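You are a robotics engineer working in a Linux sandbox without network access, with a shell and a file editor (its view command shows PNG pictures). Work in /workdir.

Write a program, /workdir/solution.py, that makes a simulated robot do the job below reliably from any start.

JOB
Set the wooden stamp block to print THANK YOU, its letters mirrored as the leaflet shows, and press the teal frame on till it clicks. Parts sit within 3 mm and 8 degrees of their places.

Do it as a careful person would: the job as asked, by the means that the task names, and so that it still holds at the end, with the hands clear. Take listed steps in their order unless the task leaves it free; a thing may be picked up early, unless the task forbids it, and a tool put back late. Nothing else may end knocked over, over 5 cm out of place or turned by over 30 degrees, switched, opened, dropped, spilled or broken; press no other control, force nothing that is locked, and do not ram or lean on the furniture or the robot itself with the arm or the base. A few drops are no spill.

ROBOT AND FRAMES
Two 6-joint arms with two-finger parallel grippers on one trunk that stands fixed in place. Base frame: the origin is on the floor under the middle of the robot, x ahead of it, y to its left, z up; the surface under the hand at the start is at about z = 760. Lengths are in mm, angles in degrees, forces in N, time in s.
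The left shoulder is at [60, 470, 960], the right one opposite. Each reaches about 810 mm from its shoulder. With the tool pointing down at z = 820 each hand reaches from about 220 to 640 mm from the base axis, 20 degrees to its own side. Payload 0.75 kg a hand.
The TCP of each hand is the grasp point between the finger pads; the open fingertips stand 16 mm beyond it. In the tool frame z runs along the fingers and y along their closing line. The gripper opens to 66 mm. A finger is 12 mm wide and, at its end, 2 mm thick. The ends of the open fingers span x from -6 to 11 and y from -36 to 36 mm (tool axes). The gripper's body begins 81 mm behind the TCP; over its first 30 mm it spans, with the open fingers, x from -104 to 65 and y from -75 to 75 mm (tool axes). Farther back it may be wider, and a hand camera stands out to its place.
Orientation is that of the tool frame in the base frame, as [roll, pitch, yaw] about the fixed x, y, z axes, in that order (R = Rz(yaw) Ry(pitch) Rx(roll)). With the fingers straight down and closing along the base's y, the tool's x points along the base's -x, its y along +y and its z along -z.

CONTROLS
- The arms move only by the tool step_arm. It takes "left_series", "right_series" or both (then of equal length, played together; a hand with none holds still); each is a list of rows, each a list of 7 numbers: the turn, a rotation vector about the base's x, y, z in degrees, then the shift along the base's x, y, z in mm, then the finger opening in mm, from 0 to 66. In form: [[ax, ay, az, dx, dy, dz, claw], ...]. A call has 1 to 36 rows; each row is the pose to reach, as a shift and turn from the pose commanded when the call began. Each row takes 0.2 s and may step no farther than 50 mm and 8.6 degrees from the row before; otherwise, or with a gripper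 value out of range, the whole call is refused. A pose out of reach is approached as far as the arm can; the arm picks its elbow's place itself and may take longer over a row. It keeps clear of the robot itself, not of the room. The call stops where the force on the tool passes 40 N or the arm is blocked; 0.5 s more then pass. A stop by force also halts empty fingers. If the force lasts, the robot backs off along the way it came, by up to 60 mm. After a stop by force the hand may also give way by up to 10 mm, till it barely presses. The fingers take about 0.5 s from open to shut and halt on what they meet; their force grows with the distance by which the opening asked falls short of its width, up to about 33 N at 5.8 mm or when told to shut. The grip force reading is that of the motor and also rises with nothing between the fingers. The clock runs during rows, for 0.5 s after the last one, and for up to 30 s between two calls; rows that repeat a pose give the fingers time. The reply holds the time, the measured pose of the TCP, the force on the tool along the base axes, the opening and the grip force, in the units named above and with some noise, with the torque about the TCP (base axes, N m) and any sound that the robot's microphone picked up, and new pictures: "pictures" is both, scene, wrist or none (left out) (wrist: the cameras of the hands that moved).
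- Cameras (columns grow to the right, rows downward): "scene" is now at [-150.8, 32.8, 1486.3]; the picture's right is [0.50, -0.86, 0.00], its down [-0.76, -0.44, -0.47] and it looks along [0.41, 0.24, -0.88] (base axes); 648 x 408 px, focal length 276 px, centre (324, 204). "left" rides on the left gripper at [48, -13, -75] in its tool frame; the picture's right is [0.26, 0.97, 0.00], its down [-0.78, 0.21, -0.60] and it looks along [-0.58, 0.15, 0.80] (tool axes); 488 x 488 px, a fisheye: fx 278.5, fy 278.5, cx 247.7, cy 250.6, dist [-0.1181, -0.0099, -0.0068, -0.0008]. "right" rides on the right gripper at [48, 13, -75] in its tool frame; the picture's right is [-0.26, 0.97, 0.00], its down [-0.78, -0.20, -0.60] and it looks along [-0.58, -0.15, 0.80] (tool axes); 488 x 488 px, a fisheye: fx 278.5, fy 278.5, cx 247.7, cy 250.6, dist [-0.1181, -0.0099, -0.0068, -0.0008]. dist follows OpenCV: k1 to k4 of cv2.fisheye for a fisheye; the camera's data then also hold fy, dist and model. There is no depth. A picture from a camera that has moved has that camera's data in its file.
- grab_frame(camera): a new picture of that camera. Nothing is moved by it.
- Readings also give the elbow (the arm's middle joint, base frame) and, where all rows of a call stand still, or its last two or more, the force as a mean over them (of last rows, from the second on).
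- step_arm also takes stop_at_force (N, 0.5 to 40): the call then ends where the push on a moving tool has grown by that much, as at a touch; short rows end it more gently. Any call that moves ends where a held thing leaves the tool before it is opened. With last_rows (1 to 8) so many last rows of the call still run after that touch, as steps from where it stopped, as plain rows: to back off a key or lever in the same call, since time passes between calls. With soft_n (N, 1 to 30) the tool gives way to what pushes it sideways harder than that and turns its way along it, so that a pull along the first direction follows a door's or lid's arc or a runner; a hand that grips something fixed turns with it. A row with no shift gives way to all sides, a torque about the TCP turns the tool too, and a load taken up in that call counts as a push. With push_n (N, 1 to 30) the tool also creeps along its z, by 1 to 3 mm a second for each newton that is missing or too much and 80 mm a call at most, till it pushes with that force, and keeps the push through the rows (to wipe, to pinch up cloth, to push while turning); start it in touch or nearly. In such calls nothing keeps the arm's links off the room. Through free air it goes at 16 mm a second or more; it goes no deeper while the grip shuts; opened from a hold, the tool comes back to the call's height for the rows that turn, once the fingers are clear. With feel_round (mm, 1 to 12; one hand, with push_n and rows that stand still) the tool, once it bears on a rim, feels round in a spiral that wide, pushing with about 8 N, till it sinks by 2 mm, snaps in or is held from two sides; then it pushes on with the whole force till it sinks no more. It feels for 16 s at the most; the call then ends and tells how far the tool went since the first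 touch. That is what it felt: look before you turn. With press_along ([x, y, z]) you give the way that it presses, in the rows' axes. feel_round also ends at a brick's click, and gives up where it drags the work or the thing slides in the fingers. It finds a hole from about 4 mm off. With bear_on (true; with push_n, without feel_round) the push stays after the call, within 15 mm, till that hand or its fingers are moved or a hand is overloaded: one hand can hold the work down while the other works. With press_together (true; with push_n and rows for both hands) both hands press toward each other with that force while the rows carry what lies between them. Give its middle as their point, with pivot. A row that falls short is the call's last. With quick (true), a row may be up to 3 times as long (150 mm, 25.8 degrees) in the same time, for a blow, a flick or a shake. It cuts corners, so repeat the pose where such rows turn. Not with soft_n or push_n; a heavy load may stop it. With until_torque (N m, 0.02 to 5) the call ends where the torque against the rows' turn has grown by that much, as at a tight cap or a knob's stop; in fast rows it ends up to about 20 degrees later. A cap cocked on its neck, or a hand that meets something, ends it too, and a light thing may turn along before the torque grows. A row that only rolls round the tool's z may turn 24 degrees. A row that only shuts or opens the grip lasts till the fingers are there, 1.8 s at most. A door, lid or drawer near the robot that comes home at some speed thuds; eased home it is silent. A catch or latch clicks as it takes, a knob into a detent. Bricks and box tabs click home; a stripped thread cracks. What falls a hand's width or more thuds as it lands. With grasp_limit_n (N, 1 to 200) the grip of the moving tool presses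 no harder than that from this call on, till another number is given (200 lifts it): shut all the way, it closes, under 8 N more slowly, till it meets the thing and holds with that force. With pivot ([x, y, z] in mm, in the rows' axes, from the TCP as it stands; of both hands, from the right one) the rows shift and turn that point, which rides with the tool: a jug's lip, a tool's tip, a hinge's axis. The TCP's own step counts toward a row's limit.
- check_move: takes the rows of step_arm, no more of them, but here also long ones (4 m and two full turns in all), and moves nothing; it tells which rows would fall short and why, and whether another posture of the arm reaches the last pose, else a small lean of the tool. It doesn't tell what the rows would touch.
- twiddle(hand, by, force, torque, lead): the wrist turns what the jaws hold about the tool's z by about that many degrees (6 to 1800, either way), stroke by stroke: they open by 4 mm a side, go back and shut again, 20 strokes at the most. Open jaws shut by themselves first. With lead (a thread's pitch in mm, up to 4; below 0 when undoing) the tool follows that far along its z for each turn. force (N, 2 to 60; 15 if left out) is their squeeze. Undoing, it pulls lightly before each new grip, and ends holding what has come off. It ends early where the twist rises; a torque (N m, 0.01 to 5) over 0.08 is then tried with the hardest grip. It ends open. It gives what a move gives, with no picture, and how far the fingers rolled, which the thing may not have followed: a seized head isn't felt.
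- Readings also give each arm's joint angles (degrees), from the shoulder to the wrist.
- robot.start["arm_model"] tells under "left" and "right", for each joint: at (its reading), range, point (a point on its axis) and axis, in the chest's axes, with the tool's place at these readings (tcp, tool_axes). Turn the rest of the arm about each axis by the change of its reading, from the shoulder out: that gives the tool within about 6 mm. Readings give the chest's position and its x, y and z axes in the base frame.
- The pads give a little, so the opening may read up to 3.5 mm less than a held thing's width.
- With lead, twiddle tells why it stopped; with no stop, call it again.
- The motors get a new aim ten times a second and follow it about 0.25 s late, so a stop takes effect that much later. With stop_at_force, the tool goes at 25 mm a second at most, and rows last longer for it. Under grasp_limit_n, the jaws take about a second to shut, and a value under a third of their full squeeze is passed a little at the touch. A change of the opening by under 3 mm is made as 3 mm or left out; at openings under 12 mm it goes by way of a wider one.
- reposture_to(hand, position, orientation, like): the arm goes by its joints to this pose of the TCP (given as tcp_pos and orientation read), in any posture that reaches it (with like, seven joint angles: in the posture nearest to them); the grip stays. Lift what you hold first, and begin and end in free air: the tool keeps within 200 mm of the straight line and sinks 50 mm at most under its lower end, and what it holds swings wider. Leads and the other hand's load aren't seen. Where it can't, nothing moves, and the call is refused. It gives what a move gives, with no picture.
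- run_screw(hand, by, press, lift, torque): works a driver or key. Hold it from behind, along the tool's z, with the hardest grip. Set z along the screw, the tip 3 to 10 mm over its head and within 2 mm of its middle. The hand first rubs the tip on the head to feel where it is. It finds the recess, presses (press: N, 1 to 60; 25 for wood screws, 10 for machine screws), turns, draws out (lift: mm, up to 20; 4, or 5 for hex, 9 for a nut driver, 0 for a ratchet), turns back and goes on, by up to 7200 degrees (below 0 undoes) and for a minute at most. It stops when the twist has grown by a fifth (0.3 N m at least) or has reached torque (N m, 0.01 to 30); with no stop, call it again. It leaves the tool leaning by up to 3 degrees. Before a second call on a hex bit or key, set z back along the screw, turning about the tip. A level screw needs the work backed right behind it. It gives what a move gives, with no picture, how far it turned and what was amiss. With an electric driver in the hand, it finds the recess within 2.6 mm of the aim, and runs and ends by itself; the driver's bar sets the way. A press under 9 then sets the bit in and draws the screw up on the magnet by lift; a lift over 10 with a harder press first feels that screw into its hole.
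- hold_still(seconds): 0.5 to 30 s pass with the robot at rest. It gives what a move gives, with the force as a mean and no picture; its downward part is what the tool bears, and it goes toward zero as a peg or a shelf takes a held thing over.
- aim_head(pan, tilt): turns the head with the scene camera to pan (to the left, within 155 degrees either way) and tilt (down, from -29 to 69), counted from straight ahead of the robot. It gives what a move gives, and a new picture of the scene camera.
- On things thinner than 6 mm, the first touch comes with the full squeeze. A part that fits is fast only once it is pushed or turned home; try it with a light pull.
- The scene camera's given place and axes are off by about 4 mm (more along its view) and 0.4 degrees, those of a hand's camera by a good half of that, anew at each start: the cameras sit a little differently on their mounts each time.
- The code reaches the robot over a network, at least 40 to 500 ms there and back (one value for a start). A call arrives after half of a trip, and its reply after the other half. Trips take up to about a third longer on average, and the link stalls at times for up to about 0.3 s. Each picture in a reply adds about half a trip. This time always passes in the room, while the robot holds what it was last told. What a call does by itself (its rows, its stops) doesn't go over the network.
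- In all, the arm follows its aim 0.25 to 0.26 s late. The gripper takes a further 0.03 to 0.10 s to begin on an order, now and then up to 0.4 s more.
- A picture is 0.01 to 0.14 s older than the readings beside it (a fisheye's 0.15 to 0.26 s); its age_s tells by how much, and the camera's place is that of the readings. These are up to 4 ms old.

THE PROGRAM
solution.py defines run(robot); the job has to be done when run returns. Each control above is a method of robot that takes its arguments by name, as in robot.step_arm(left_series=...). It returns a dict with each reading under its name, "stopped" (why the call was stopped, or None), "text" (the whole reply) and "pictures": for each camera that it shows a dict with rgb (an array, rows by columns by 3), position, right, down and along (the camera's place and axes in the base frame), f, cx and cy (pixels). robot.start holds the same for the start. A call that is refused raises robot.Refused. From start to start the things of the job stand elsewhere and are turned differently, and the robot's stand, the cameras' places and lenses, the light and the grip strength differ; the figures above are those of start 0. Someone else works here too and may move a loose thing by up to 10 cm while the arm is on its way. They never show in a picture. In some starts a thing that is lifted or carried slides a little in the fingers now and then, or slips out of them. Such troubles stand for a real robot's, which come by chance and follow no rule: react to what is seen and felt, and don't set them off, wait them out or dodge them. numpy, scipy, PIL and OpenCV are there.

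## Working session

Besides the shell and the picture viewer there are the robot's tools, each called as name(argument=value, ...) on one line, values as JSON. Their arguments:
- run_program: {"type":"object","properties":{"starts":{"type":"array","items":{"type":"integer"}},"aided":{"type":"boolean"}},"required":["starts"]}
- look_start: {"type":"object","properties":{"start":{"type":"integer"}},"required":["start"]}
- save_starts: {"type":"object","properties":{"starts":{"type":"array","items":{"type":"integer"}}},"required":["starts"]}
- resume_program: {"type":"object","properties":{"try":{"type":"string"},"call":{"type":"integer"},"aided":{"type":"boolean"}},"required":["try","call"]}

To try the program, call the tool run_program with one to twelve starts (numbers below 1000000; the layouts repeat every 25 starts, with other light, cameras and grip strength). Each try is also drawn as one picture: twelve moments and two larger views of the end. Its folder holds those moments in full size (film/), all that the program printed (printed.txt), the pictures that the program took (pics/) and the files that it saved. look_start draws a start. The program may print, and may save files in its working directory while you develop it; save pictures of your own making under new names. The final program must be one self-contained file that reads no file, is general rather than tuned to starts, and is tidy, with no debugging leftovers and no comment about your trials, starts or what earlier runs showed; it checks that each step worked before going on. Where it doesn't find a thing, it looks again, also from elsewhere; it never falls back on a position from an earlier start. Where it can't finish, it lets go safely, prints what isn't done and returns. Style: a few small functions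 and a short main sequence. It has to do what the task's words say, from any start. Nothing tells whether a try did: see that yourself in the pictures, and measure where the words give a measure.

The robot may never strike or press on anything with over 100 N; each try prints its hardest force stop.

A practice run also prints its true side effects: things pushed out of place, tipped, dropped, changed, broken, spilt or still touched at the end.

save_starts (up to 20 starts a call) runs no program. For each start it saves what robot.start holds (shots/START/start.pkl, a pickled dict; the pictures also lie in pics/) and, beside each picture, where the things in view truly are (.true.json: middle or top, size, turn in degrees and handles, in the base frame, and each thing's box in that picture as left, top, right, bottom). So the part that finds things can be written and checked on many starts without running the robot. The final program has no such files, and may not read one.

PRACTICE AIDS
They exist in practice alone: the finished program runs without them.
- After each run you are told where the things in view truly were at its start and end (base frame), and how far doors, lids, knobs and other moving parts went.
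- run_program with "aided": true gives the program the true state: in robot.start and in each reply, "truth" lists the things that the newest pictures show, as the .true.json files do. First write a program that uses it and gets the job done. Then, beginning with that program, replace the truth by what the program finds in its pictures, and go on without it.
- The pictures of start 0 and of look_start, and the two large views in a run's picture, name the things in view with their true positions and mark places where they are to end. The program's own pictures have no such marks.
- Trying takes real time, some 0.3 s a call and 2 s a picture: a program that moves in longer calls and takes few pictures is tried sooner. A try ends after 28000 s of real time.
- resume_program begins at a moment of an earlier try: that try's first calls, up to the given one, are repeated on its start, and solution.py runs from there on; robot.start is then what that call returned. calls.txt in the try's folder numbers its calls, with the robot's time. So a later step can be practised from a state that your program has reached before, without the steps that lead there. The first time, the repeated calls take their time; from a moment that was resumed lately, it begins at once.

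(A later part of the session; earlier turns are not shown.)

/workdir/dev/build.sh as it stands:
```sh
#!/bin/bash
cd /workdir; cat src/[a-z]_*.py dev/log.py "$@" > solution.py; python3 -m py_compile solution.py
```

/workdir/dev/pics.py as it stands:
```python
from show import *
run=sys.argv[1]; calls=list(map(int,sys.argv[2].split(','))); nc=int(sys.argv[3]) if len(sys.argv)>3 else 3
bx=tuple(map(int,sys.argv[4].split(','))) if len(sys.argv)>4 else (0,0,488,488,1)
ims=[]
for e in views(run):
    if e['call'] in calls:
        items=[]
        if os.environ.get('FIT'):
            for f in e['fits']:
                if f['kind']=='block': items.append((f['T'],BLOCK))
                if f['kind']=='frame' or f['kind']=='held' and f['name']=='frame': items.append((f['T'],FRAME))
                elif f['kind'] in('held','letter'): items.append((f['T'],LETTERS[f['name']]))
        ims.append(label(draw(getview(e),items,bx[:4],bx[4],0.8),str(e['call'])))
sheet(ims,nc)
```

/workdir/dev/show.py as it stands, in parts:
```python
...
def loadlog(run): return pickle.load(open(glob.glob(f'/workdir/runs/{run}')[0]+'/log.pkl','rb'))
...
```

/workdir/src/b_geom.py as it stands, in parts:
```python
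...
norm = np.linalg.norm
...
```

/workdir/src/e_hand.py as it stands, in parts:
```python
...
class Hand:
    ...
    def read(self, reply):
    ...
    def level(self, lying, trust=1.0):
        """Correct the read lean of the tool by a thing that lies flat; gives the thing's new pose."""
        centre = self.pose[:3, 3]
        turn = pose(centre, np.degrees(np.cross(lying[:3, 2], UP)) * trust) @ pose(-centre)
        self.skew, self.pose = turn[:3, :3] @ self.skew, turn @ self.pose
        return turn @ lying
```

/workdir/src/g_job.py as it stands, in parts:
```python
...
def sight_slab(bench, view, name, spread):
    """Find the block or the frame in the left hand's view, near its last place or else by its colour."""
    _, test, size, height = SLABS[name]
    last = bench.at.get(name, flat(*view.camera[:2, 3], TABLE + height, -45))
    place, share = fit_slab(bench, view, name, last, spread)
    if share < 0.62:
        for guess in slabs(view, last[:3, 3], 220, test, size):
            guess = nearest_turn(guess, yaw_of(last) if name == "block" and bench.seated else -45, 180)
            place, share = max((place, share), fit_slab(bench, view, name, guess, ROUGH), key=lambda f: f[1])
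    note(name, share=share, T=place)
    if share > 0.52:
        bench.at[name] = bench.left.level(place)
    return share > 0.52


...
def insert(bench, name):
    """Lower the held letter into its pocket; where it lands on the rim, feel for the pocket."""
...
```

```bash
cd /workdir; r=$(ls runs | tail -1); echo $r; python3 dev/show.py $r frame,held,through,miss,end,extra,trouble | cut -c1-170
```

```text
017_start2
8 frame share=0.88 T=[474.9 350.9 772.2   1.1  -1.1 -58.2]
10 frame share=0.84 T=[475.1 348.6 772.1   0.2   0.1 -58.3]
20 held name=frame share=0.77 T=[439.1 162.7 818.0   0.5   0.3  11.3] held=[ -3.1   0.2 -17.1   0.2  -0.0   0.0]
20 through share=0.59 T=[ -1.2  -0.2  -0.2   0.1   1.2  -0.1]
20 end T=[ -0.4   0.6  34.3   0.5  -1.0  -0.4] force=-8.6
23 held name=frame share=0.76 T=[438.8 162.3 811.1   0.0   1.4  11.8] held=[ -3.1   0.2 -17.1   0.2  -0.0   0.0]
23 through share=0.74 T=[  0.9  -0.7   0.8  -0.5   0.2  -0.1]
23 end T=[ -1.6   0.7  26.6   0.5  -0.1   0.1] force=1.8
24 miss T=[  1.7  -1.3  21.1  -0.5  -0.5  -0.1]
25 held name=frame share=0.76 T=[442.1 161.1 805.4   0.1   1.8  11.4] held=[ -3.2   0.3 -17.2   1.4   0.7  -0.2]
25 through share=0.76 T=[ -0.0   0.3   0.0  -0.2   0.2   0.0]
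25 end T=[  1.5  -1.4  21.0   0.9   0.1  -0.3] force=13.3
26 miss T=[  0.9  -0.9  21.2  -0.4  -0.5   0.0]
27 held name=frame share=0.75 T=[441.3 161.6 805.7  -0.2   1.6  11.8] held=[ -3.3   0.4 -17.1   2.3   1.2  -0.1]
27 through share=0.8 T=[ -0.1  -0.2   0.0   0.4  -0.3   0.2]
27 end T=[  1.1  -0.4  21.2   0.1   0.3  -0.1] force=11.7
28 miss T=[  0.6  -1.0  21.7  -0.4  -0.1   0.3]
29 held name=frame share=0.75 T=[441.0 160.9 806.2  -0.7   1.5  12.3] held=[ -3.3   0.4 -17.1   2.3   1.5   0.0]
29 through share=0.7 T=[  0.2  -0.2   0.2   0.5   0.3   0.0]
29 end T=[  0.3  -0.7  21.6  -0.9  -0.1   0.4] force=11.5
30 miss T=[ -0.4   1.6  20.0  -0.3  -0.2  -0.4]
31 held name=frame share=0.77 T=[439.8 162.9 804.8  -1.5   1.4  11.5] held=[ -3.4   0.2 -17.0   0.9   1.5   0.0]
31 through share=0.69 T=[ -0.2   0.2   0.0   0.4   0.2   0.1]
31 end T=[ -0.3   1.4  20.1  -2.1  -0.3  -0.5] force=11.5
32 miss T=[  0.2   1.8  18.8  -0.1  -0.0   0.1]
33 held name=frame share=0.74 T=[440.2 163.4 803.5   0.4   2.0  12.0] held=[ -3.3   0.2 -17.0   0.8   1.6   0.1]
33 through share=0.7 T=[  0.3   0.1  -0.3   0.3  -0.1  -0.0]
33 end T=[ -0.0   1.8  19.1  -0.5   0.1   0.1] force=9.6
34 miss T=[  0.5  -1.9  21.0  -0.6  -0.5   0.3]
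35 held name=frame share=0.74 T=[441.5 160.0 805.4   0.3   1.8  12.1] held=[ -3.4   0.3 -16.9   0.9   2.1  -0.1]
35 through share=0.78 T=[  0.5  -0.5  -0.3  -0.1   0.0   0.0]
35 end T=[ -0.0  -1.4  21.4  -0.4  -0.0   0.1] force=14.7
36 miss T=[  0.1  -0.4  21.4  -0.4  -0.2  -0.1]
37 held name=frame share=0.74 T=[441.5 161.0 805.4   0.3   1.8  11.8] held=[ -3.4   0.3 -16.9   0.9   2.3  -0.2]
37 through share=0.77 T=[  0.1   0.0  -0.0   0.1  -0.0   0.0]
37 end T=[  0.1  -0.4  21.4  -0.5  -0.0  -0.2] force=13.1
38 miss T=[ -0.0  -0.6  21.3  -0.4  -0.2  -0.2]
39 held name=frame share=0.75 T=[441.4 160.7 805.3   0.6   1.9  11.7] held=[ -3.4   0.2 -16.9   1.0   2.5  -0.2]
39 through share=0.76 T=[  0.1  -0.1   0.0   0.0  -0.2  -0.2]
39 end T=[ -0.1  -0.5  21.3  -0.3   0.3  -0.1] force=15.3
40 miss T=[ -0.1  -0.2  21.3  -0.4  -0.5  -0.1]
41 held name=frame share=0.74 T=[441.1 161.0 805.5   0.6   1.8  11.8] held=[ -3.5   0.3 -16.8   1.1   3.3  -0.2]
41 through share=0.75 T=[  0.3  -0.2   0.0   0.1  -0.2  -0.1]
41 end T=[ -0.5   0.1  21.4  -0.3   0.4   0.0] force=16.0
42 miss T=[  0.2   0.4  21.2  -0.5  -0.3  -0.1]
43 held name=frame share=0.77 T=[441.8 161.4 805.3  -0.6   1.2  11.6] held=[ -3.6   0.1 -16.9   0.1   3.5  -0.2]
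43 through share=0.67 T=[  0.4  -0.2  -0.2   0.5  -0.3   0.1]
43 end T=[ -0.1   0.7  21.4  -2.1   0.3  -0.3] force=12.0
44 miss T=[ -0.2  -1.0  22.2  -0.4  -0.3  -0.1]
45 held name=frame share=0.73 T=[441.9 159.7 806.1   1.2   1.3  11.6] held=[ -3.6   0.2 -16.9   0.2   3.9  -0.3]
45 through share=0.79 T=[ -0.1   0.2   0.5  -0.3   0.3   0.2]
45 end T=[ -0.3  -1.3  21.7   0.0  -0.2  -0.4] force=12.8
46 miss T=[ -0.1  -0.2  20.9  -0.6  -0.3   0.1]
47 held name=frame share=0.73 T=[441.8 160.8 805.3   0.8   2.1  12.2] held=[ -3.7   0.2 -16.8   0.4   4.9  -0.3]
47 through share=0.74 T=[ -0.2  -0.3  -0.3  -0.2   0.1  -0.1]
47 end T=[ -0.1   0.1  21.3  -0.1   0.5   0.2] force=13.7
```

```bash
cd /workdir; python3 dev/show.py 017_start2 block,seated 0 9| cut -c1-170; cd dev; FIT=1 python3 pics.py 017_start2 2,3,4,5,6,33,47 2 100,0,440,260,3
```

```text
3 block share=0.8 T=[440.0 171.9 784.1   2.6  -0.0  12.0]
3 seated name=T T=[  0.6   2.3   0.7  -1.6   0.5  -0.2] share=0.81
3 seated name=H T=[  0.4   2.2   0.7  -1.7  -0.1  -0.8] share=0.85
3 seated name=A T=[  0.3   2.2   0.5  -1.7   0.2  -0.1] share=0.81
3 seated name=N T=[  0.2   2.0   0.5  -1.4   0.1   0.6] share=0.77
3 seated name=K T=[  0.2   2.2   0.5  -1.7   0.2   0.2] share=0.8
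3 seated name=Y T=[  0.1   2.1   0.0  -1.7   0.0  -0.6] share=0.85
3 seated name=O T=[ -0.1   1.9  -0.1  -1.6  -0.0  -0.1] share=0.86
3 seated name=U T=[  0.3   1.8  -0.2  -1.5   0.2  -0.1] share=0.88
5 block share=0.64 T=[440.4 162.1 783.9  -0.5  -0.3  11.8]
```

View /tmp/a.png

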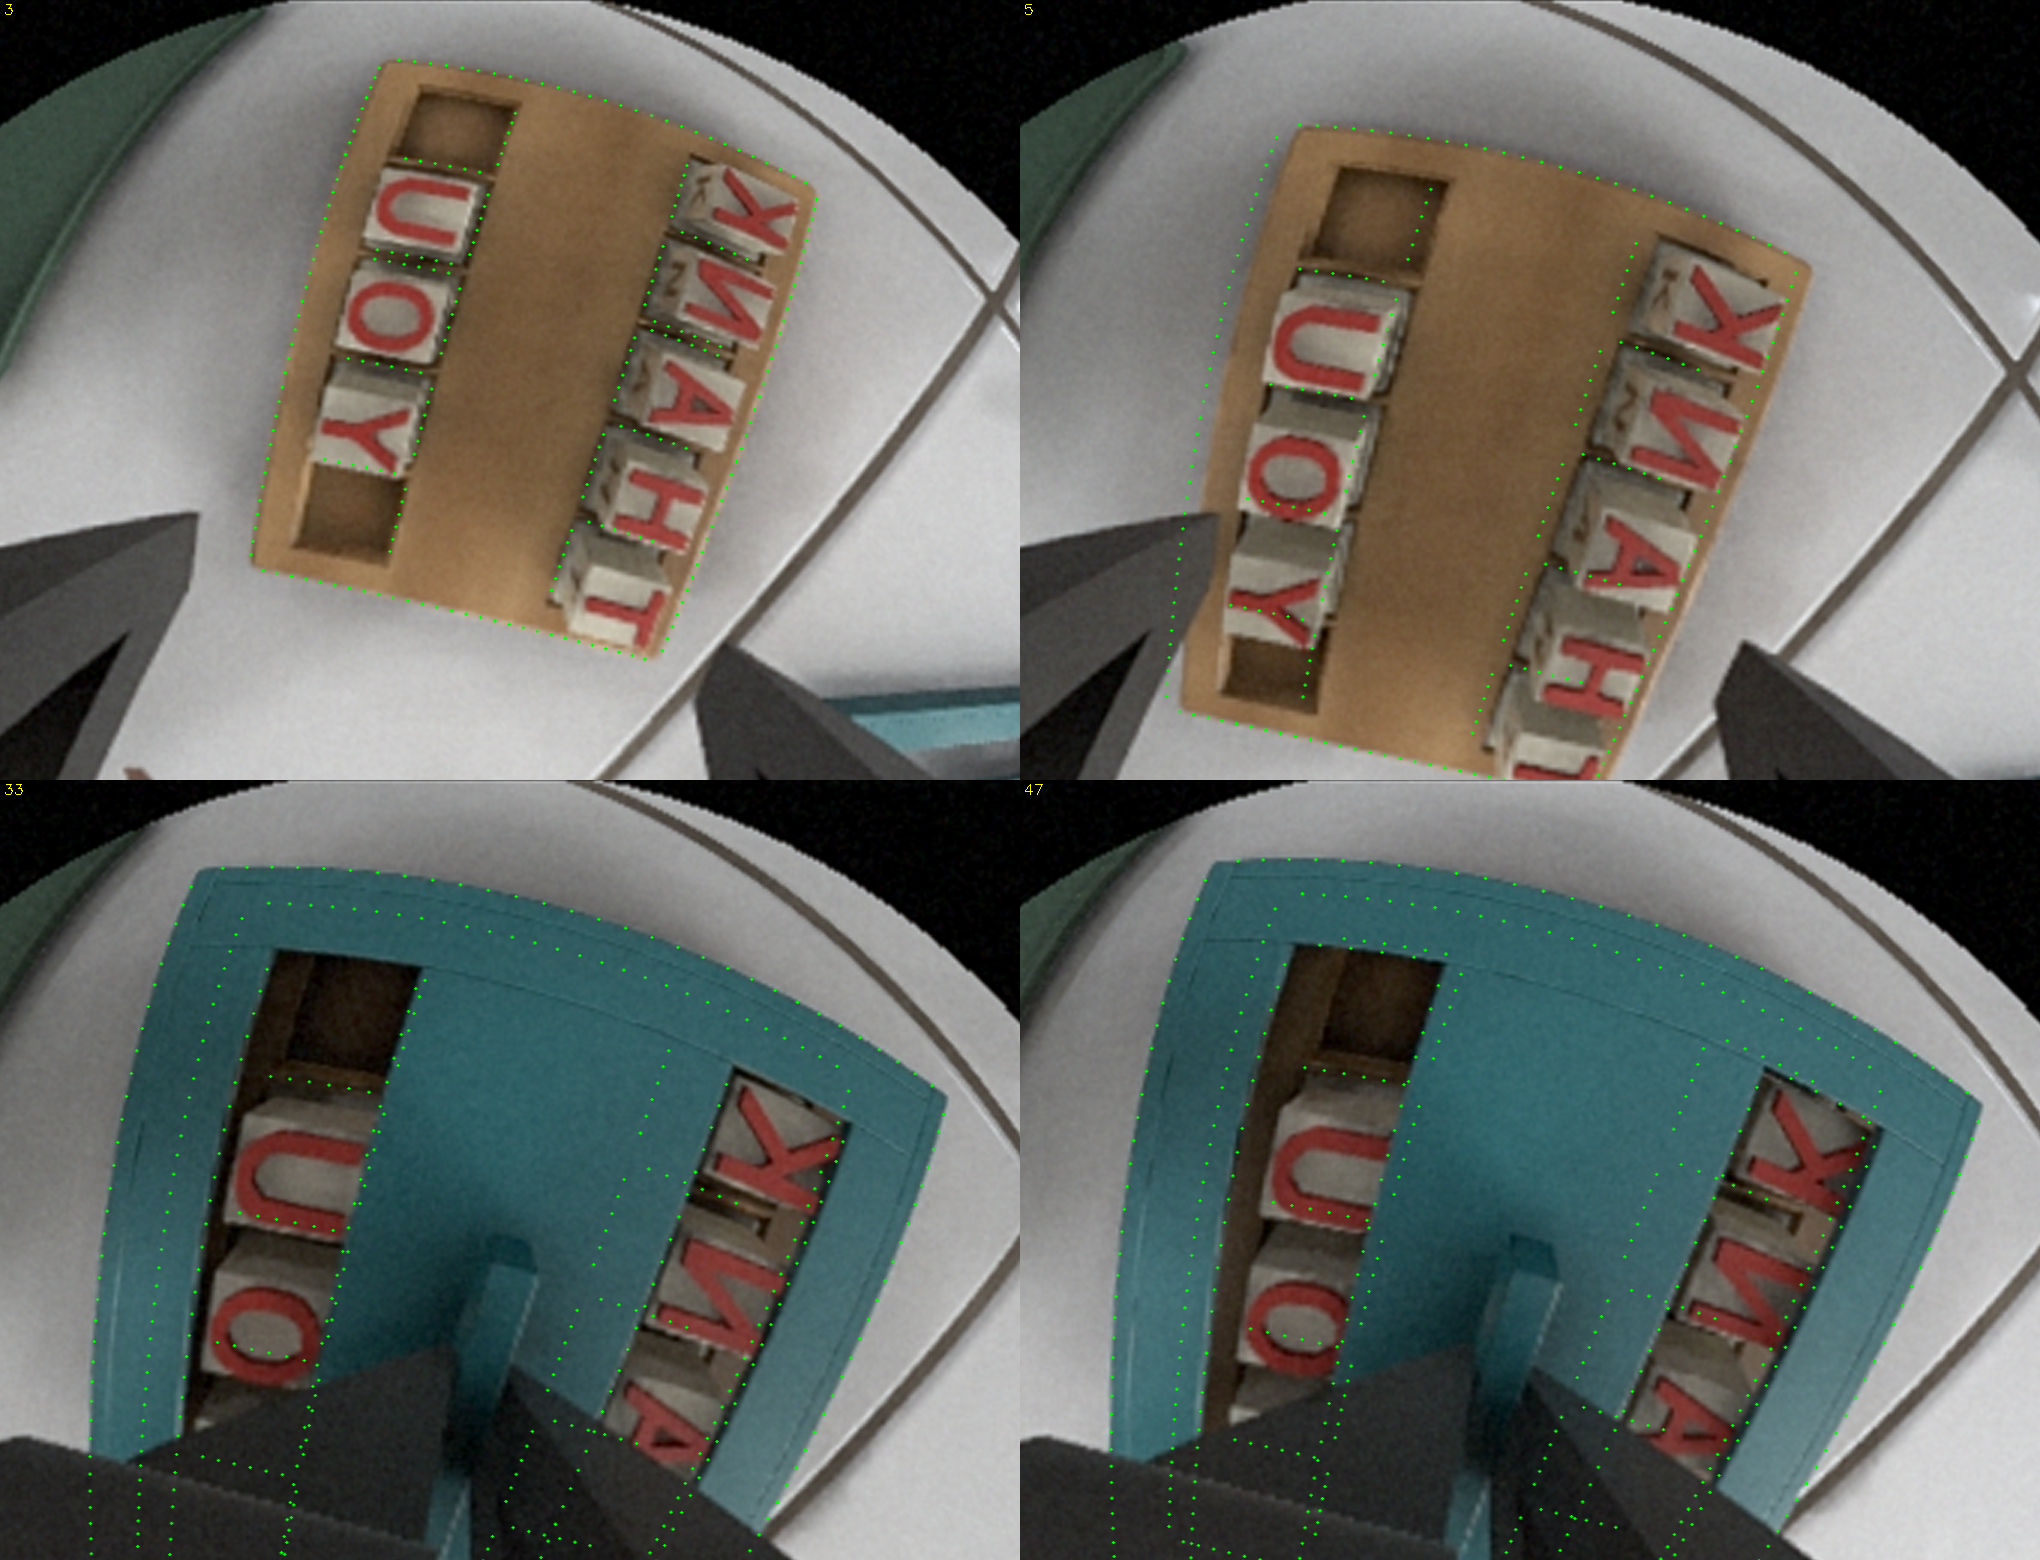

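```bash
cd /workdir; python3 - <<'EOF'
s=open('src/g_job.py').read()
s=s.replace('''        bench.at[name] = bench.left.level(place)
''','''        bench.at[name] = bench.left.level(place)
        view.camera = bench.left.pose @ bench.left.mount
''')
open('src/g_job.py','w').write(s)
EOF
dev/build.sh dev/resume.py
```

```text
(no output)
```

resume_program(try="015_start2", call=351)

```text
start 2: the program ran to its end; ended at 789 s after 46 calls; force stops 0; side effects: none; picture: runs/018_start2/film.png
truly, at the start (base frame, mm): wooden stamp block middle [444.0, 159.0, 772.0], turned 19.0 degrees; letter a block middle [470.0, 22.0, 776.0], turned -90.0 degrees; letter h block middle [470.0, -26.0, 776.0], turned -90.0 degrees; letter k block middle [470.0, -74.0, 776.0], turned -90.0 degrees; letter n block middle [470.0, -122.0, 776.0], turned -90.0 degrees; letter o block middle [420.0, 22.0, 776.0], turned -90.0 degrees; letter t block middle [420.0, -26.0, 776.0], turned -90.0 degrees; letter u block middle [420.0, -74.0, 776.0], turned -90.0 degrees; letter y block middle [420.0, -122.0, 776.0], turned -90.0 degrees; teal keeper frame middle [476.0, 348.0, 773.0], turned 129.0 degrees; green type tray middle [445.0, -50.0, 765.0], turned -90.0 degrees; scalloped lunch box front wall middle [363.0, -452.0, 913.0], turned to 71.9 degrees (shut 0.0, open 90.0); scalloped lunch box right front flap middle [272.0, -487.0, 899.0], turned to 82.6 degrees (shut 0.0, open 90.0); scalloped lunch box left front flap middle [456.0, -479.0, 900.0], turned to 82.5 degrees (shut 0.0, open 90.0); scalloped lunch box middle [365.0, -503.0, 820.0], turned -178.0 degrees
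truly, at the end (base frame, mm): wooden stamp block middle [440.0, 161.0, 772.0], turned 15.0 degrees; letter a block middle [433.0, 186.0, 790.0], turned 16.0 degrees; letter h block middle [454.0, 191.0, 790.0], turned 15.0 degrees; letter k block middle [393.0, 174.0, 790.0], turned 15.0 degrees; letter n block middle [413.0, 180.0, 790.0], turned 15.0 degrees; letter o block middle [447.0, 136.0, 790.0], turned 15.0 degrees; letter t block middle [474.0, 197.0, 790.0], turned 16.0 degrees; letter u block middle [427.0, 130.0, 790.0], turned 15.0 degrees; letter y block middle [467.0, 141.0, 790.0], turned 15.0 degrees; teal keeper frame middle [440.0, 160.0, 789.0], turned -165.0 degrees; scalloped lunch box front wall middle [363.0, -452.0, 913.0], turned to 71.9 degrees (shut 0.0, open 90.0); scalloped lunch box right front flap middle [272.0, -487.0, 899.0], turned to 82.6 degrees (shut 0.0, open 90.0); green type tray middle [445.0, -50.0, 765.0], turned -90.0 degrees; scalloped lunch box middle [365.0, -503.0, 820.0], turned -178.0 degrees; scalloped lunch box right wall middle [265.0, -529.0, 845.0], turned to 69.4 degrees (shut 0.0, open 90.0); scalloped lunch box left wall middle [468.0, -521.0, 845.0], turned to 69.0 degrees (shut 0.0, open 90.0)
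truly, parts that move: scalloped lunch box front wall turns from 0 (shut) to 90 (open) degrees: 71.9 at the start, 71.9 to 71.9 on the way, 71.9 at the end; scalloped lunch box right front flap turns from 0 (shut) to 90 (open) degrees: 82.6 at the start, 82.6 to 82.6 on the way, 82.6 at the end; scalloped lunch box left front flap turns from 0 (shut) to 90 (open) degrees: 82.5 at the start, 82.5 to 82.5 on the way, 82.5 at the end; scalloped lunch box right wall turns from 0 (shut) to 90 (open) degrees: 69.4 at the start, 69.4 to 69.4 on the way, 69.4 at the end; scalloped lunch box left wall turns from 0 (shut) to 90 (open) degrees: 69 at the start, 69 to 69 on the way, 69 at the end; scalloped lunch box left back flap turns from 0 (shut) to 90 (open) degrees: 77.5 at the start, 77.5 to 77.5 on the way, 77.5 at the end
loose []
cpu 2
```

```bash
cd /workdir; r=$(ls runs | tail -1); echo $r; python3 dev/show.py $r held,miss,end,extra,trouble | sed 's/ T=.* held=/ /' | cut -c1-170
```

```text
018_start2
21 held name=frame share=0.76 [ -2.1   0.2 -17.1   0.1  -0.1   0.0]
21 end T=[  1.6   0.6  32.3  -0.5  -0.7   0.4] force=-4.7
24 held name=frame share=0.77 [ -2.1   0.1 -17.0   0.3  -0.2   0.0]
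24 end T=[ -0.9  -1.3  28.1   0.0  -0.6   0.2] force=3.0
25 miss T=[  1.5  -0.8  16.0  -0.3  -0.3  -0.1]
26 held name=frame share=0.68 [ -2.2   0.1 -17.0   0.3  -0.2  -0.0]
26 end T=[  1.0  -0.7  15.8  -0.1  -0.6  -0.2] force=6.1
27 miss T=[  1.6  -1.1   9.1  -0.2  -0.2   0.0]
28 held name=frame share=0.63 [ -2.2   0.1 -17.1   1.0   0.1  -0.0]
28 end T=[  1.2  -0.9   9.1   0.6   0.2   0.1] force=12.2
29 miss T=[ -0.2   0.4   5.4  -0.1  -0.0  -0.0]
30 held name=frame share=0.58 [ -2.2   0.1 -17.1   1.1   0.4   0.0]
30 end T=[  0.4  -0.6   5.2  -0.1   0.6  -0.1] force=4.3
32 held name=frame share=0.58 [ -2.2   0.2 -17.1   1.9   0.3   0.1]
32 end T=[  0.3  -0.8   3.8   0.5   0.4  -0.0] force=12.1
34 held name=frame share=0.58 [ -2.3   0.3 -17.0   2.1   0.4   0.1]
34 end T=[  0.3  -0.9   3.8   0.4   0.5  -0.0] force=19.2
36 held name=frame share=0.59 [ -2.3   0.4 -17.0   2.4   0.7  -0.0]
36 end T=[  0.4  -0.9   3.7   0.2   0.5  -0.0] force=23.0
37 ['heard: snap']
38 held name=frame share=0.58 [ -2.4   0.4 -16.9   3.3   1.2  -0.2]
38 end T=[ -0.0  -0.6   3.1  -0.2   0.1  -0.2] force=31.2
40 ['heard: pop']
```

```bash
cd /workdir; cat > dev/calls.py <<'EOF'
from show import *
for e in loadlog(sys.argv[1]):
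    if e['kind']=='call' and int(sys.argv[2])<=e['call']<=int(sys.argv[3]) and 'clock' in e['rep']:
        s=sys.argv[4] if len(sys.argv)>4 else 'left'; r=e['rep']
        print(e['call'],r['clock'],np.array(r[s+'_tcp_pos']),np.array(r[s+'_orientation']),'F',np.array(r[s+'_wrist_force']),'op',r[s+'_opening'],r[s+'_grasp_force'],[x[:90] for x in e['extra'] if 'so far' not in x])
EOF
python3 dev/calls.py 018_start2 27 46; cd dev; python3 pics.py 018_start2 36,38,44,46,43,45 2 100,0,440,300,3
```

```text
27 749.8 [444.0 164.3 810.7] [-179.7  -0.1 -168.1] F [  2.3   0.1  12.2] op 3.9 33.1 []
29 754.0 [442.1 165.4 807.0] [-179.0   0.1 -168.2] F [  0.3   0.6   4.3] op 3.9 33.1 []
31 758.3 [442.6 164.8 805.6] [-178.8   0.4 -168.2] F [  0.8   0.0  12.1] op 3.9 32.8 []
33 762.7 [443.1 164.3 805.5] [-178.6   0.5 -168.2] F [ -1.7   1.7  19.2] op 3.9 32.9 []
35 767.1 [444.2 163.2 805.3] [-178.3   0.8 -168.2] F [ -5.6   5.5  23.0] op 4.0 32.5 []
37 771.6 [446.6 161.2 804.5] [-177.6   1.4 -168.2] F [-10.2   8.5  31.2] op 4.1 33.4 ['heard: snap']
39 778.6 [449.0 158.1 804.5] [-176.8   1.9 -168.4] F [ -5.9   4.1  29.7] op 23.6 0.0 []
40 780.9 [444.9 162.3 814.6] [-178.1   0.8 -168.3] F [  2.7  -2.5  -7.3] op 33.9 0.0 ['heard: pop']
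41 782.7 [446.0 162.6 822.9] [-178.1   1.3 -168.4] F [ -2.3   1.8  -8.8] op 34.1 0.0 []
42 784.3 [447.2 159.4 831.2] [-177.5   1.6 -168.4] F [ -1.3   1.5  -8.3] op 34.1 0.1 []
43 786.1 [446.6 157.4 833.4] [-176.9   1.4 -168.3] F [  5.3  -3.9  -5.7] op 66.0 0.1 []
45 788.6 [400.1 151.6 845.0] [179.6   0.3 -168.0] F [ 10.9 -10.5  -5.0] op 66.0 0.1 []
```

View /tmp/a.png

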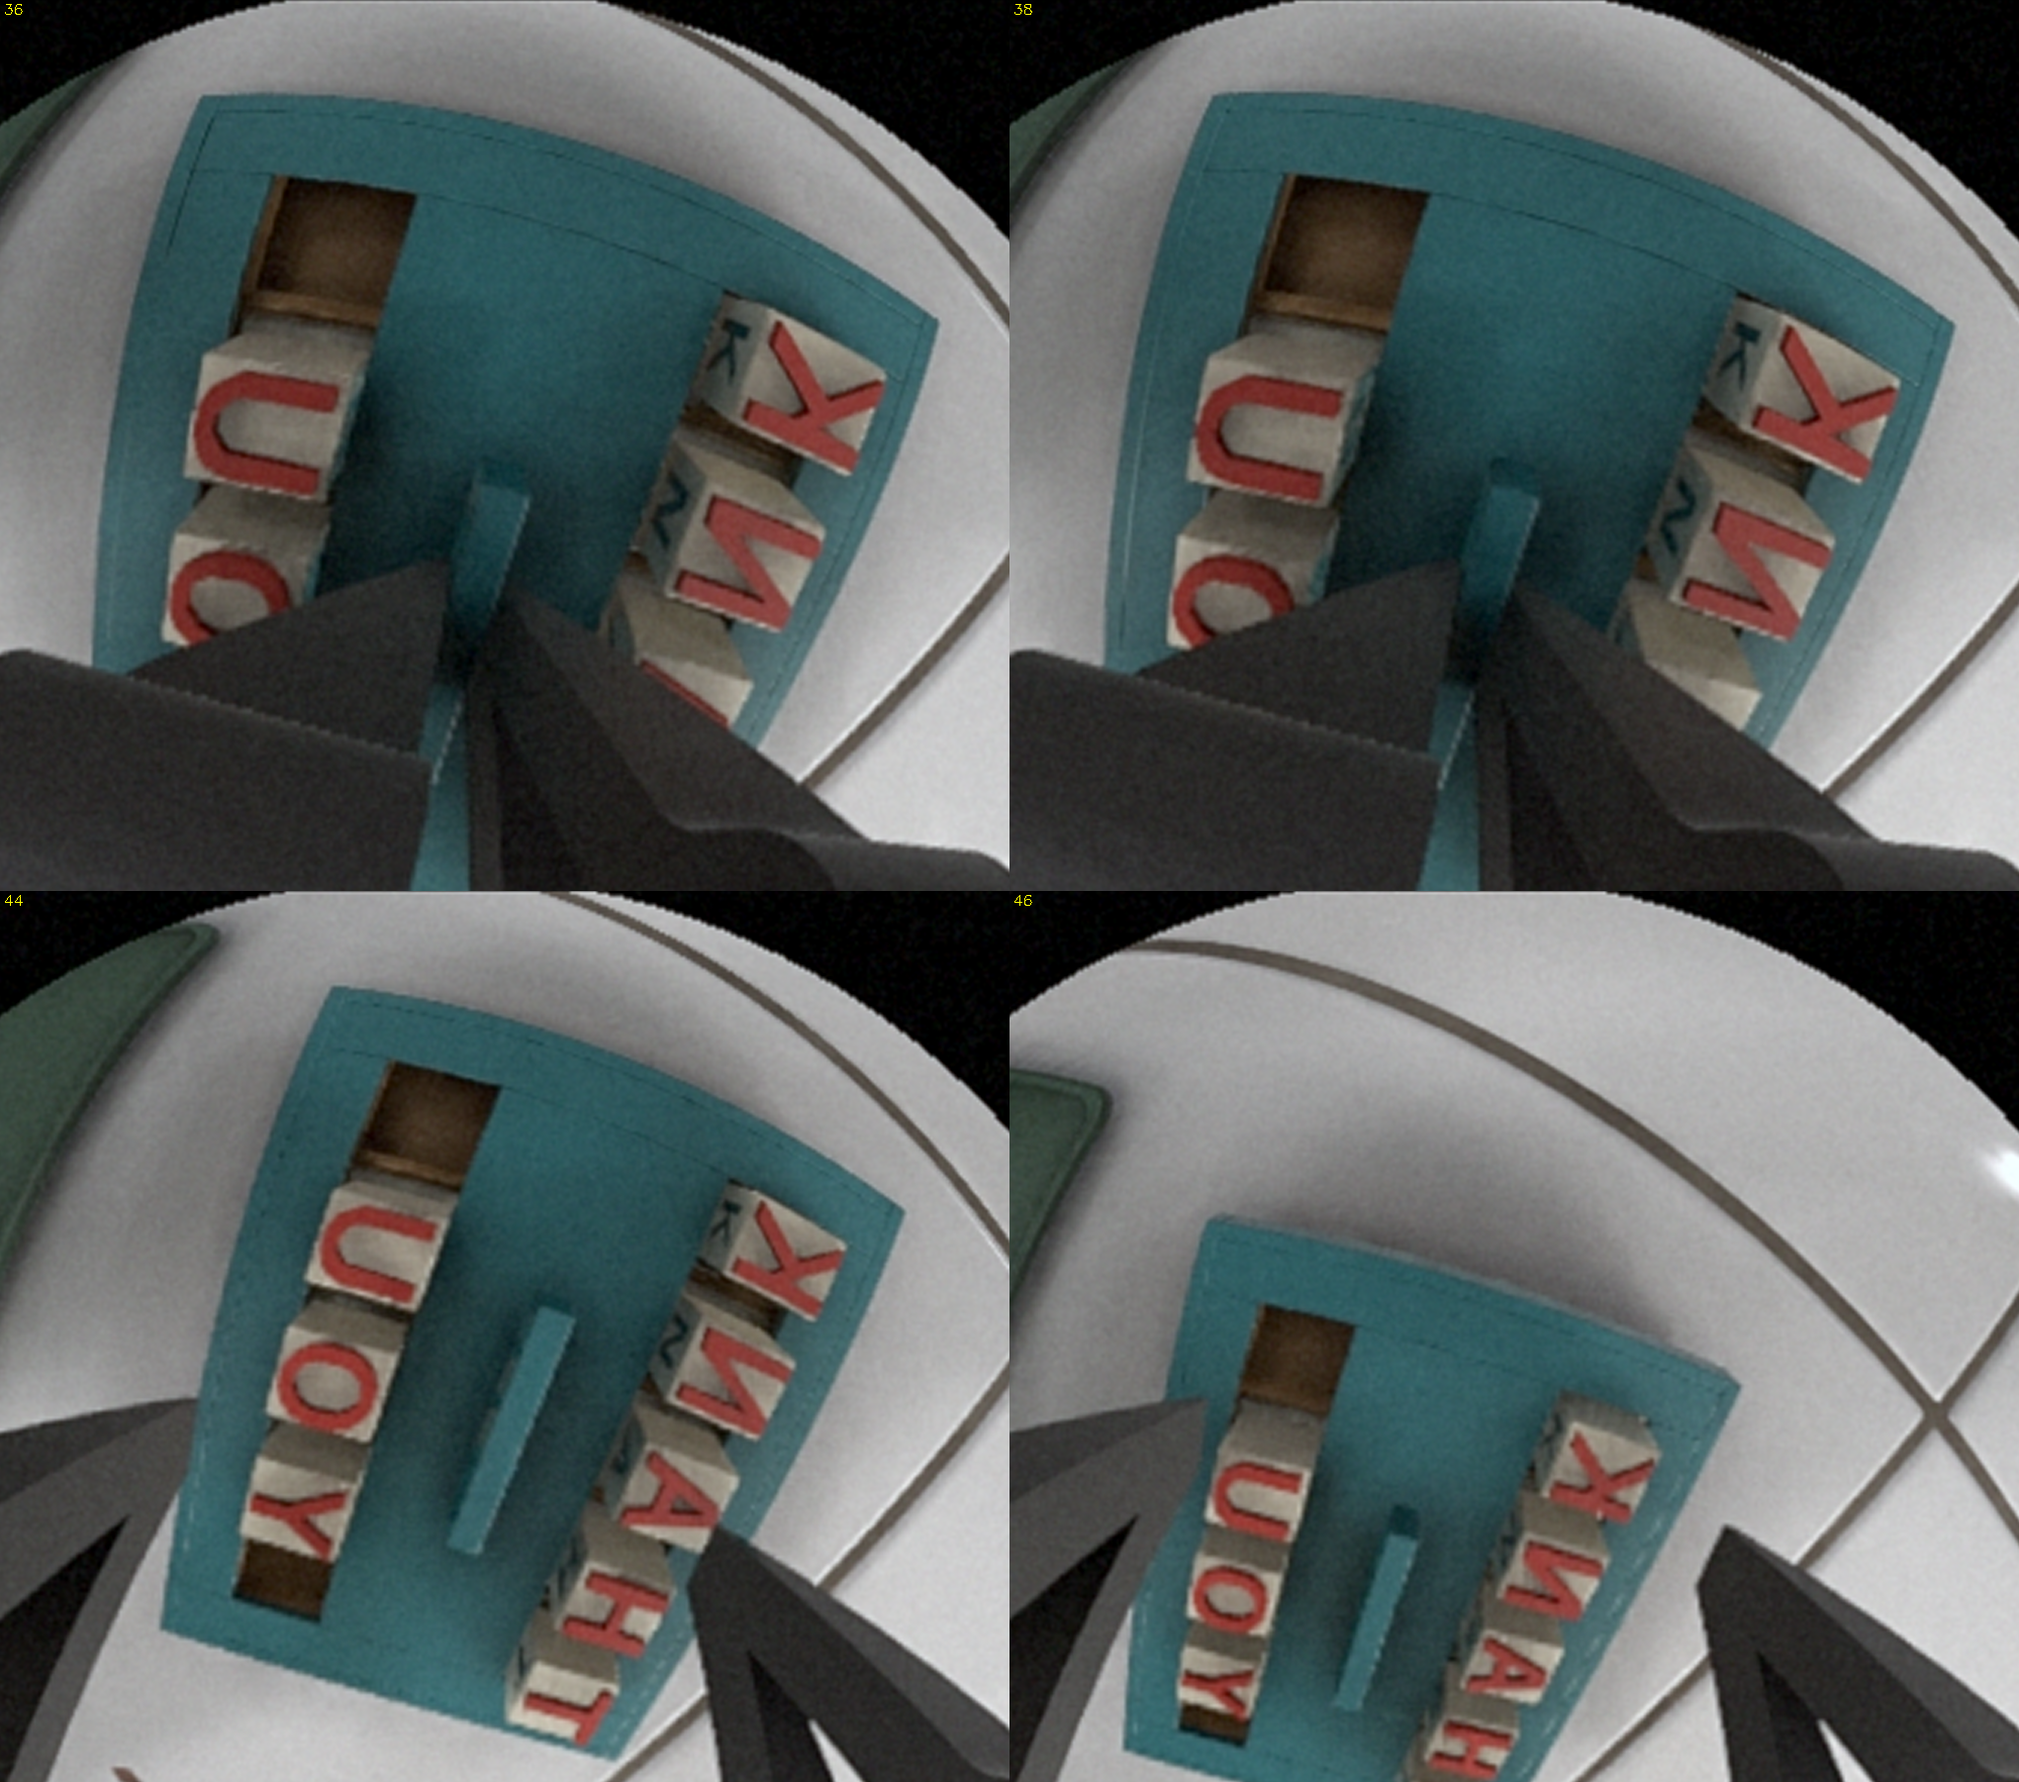

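```bash
cd /workdir; cat > /tmp/t.py <<'EOF'
import sys; sys.path.insert(0,'/workdir/dev')
from show import *
for run in ('011_start0','011_start1','013_start0','013_start1','015_start2','015_start3'):
    last={}; out=[]
    for e in loadlog(run):
        if e['kind']=='letter':
            p=e['T'][:2,3]; n=e['name']
            if n in last and norm(p-last[n])>14 and norm(p-(315,-10))>25: out.append((e['call'],n,last[n].round(),p.round(),round(e['score'],2),round(e['share'],2)))
            last[n]=p
    print(run,out)
L=loadlog('018_start2'); print([e['rep'].keys() for e in L if e['kind']=='call' and e['call']==37])
EOF
python3 /tmp/t.py; cat dev/x1.py | head -20; python3 dev/show.py 011_start0 letter; python3 dev/show.py 013_start0 letter 50 80
```

```text
011_start0 []
011_start1 []
013_start0 []
013_start1 []
015_start2 [(111, 'A', array([472.0,  41.0]), array([469.0,  23.0]), np.float64(0.96), 0.86), (288, 'O', array([420.0,  40.0]), array([419.0,  22.0]), np.float64(0.98), 0.9)]
015_start3 []
[dict_keys(['stopped', 'clock', 'left_tcp_pos', 'left_orientation', 'left_wrist_force', 'left_mean force', 'left_moment', 'left_opening', 'left_grasp_force', 'left_joint angles', 'left_elbow', 'right_tcp_pos', 'right_orientation', 'right_wrist_force', 'right_mean force', 'right_moment', 'right_opening', 'right_grasp_force', 'right_joint angles', 'right_elbow', "left joints allow a turn about the tool's z of", 'chest position', 'chest axes', 'head pan, tilt', 'heard'])]
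import pickle
def run(robot):
    L=[]; rng=np.random.default_rng(1)
    h=Hand(robot,'left'); print(h.limits.tolist())
    f=h.follow
    def follow(path,learn=True):
        q0=h.joints.copy(); c0=h.command.copy(); lag=h.lag.copy(); f(path,learn); L.append(dict(q0=q0,c0=c0,goal=path[-1],c=h.command.copy(),q=h.joints.copy(),lag=lag,n=len(path),T=h.pose.copy()))
    h.follow=follow
    P=np.array([3,0,28.]); out=[]
    try:
      for k in range(12):
        T=flat(rng.uniform(400,500),rng.uniform(100,200),880,rng.uniform(-120,40))@DOWN
        h.move(T); e0=put(h.pose,P)-put(T,P)
        T=flat(*rng.normal(size=2)*2,-18)@T; h.settle(T,0.6,P)
        T=flat(*rng.normal(size=2)*.7,-6)@T; n=len(L); h.settle(T,0.25,P); n=len(L)-n; e1=put(h.pose,P)-put(T,P)
        T=flat(0,0,-2.5)@T; h.shift(put(T,P)-put(h.pose,P),P); e2=put(h.pose,P)-put(T,P)
        print(e0.round(1),n,e1.round(2),e2.round(2),turn_of(T@inv(h.pose)).round(1))
        h.move(flat(0,0,40)@T)
    finally: pickle.dump(L,open('log.pkl','wb'))
10 letter name=T score=0.99 share=0.85 T=[417.2 -32.5 766.8   1.1   0.4 -89.7]
13 letter name=T score=0.96 share=0.85 T=[420.7 -31.9 764.3  -1.5   0.5 -90.1]
16 letter name=T score=0.95 share=0.83 T=[421.7 -31.8 763.4  -0.8   1.5 -90.1]
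33 letter name=T score=0.98 share=0.63 T=[307.7 -12.3 758.1   0.2  -1.0 -88.8]
35 letter name=T score=0.96 share=0.66 T=[306.7 -11.7 757.9  -0.3  -0.4 -89.2]
93 letter name=H score=0.98 share=0.84 T=[469.6 -32.2 764.6   1.1   0.2 -89.7]
59 letter name=Y score=0.98 share=0.84 T=[421.0 -128.7 763.3   0.4  -1.3 -90.9]
59 letter name=N score=0.97 share=0.72 T=[469.9 -128.7 765.6  -3.8  -1.7  89.5]
59 letter name=U score=0.98 share=0.82 T=[420.7 -80.7 763.9   0.3  -1.3 -90.8]
59 letter name=K score=0.95 share=0.78 T=[470.1 -81.0 763.6  -0.7  -0.4 -90.8]
59 letter name=O score=0.96 share=0.8 T=[421.7  17.0 760.6  -0.2  -0.0  88.4]
62 letter name=N score=0.98 share=0.69 T=[470.1 -128.5 764.8  -2.4  -1.7  89.8]
62 letter name=Y score=0.98 share=0.84 T=[421.0 -128.7 763.2   0.5  -1.1 -90.9]
62 letter name=U score=0.98 share=0.8 T=[420.6 -80.5 764.7   1.1  -0.8 -91.1]
62 letter name=K score=0.94 share=0.73 T=[470.8 -81.1 762.7  -0.7  -0.8 -91.4]
62 letter name=O score=0.98 share=0.84 T=[421.9  16.6 760.8   0.0  -1.1 -90.4]
65 letter name=Y score=0.96 share=0.68 T=[420.8 -129.2 762.6   2.0  -1.8 -89.5]
65 letter name=N score=0.91 share=0.6 T=[469.5 -129.5 763.4  -0.8  -3.0  89.2]
68 letter name=N score=0.95 share=0.79 T=[469.5 -127.1 765.5  -0.9  -1.1  89.0]
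68 letter name=Y score=0.98 share=0.8 T=[419.7 -126.7 766.6   0.7   0.5 -89.9]
68 letter name=K score=0.98 share=0.75 T=[470.6 -76.4 760.9   1.7   2.4 -91.1]
68 letter name=U score=0.94 share=0.8 T=[419.8 -76.2 762.8   2.3   3.4 -89.8]
68 letter name=H score=0.94 share=0.8 T=[470.1 -30.1 763.2  -0.3   0.2 -90.9]
71 letter name=H score=0.99 share=0.81 T=[472.4 -30.7 765.1  -1.0  -0.4 -89.7]
73 letter name=H score=0.99 share=0.85 T=[472.6 -30.1 765.2  -0.3  -0.4 -90.0]
```

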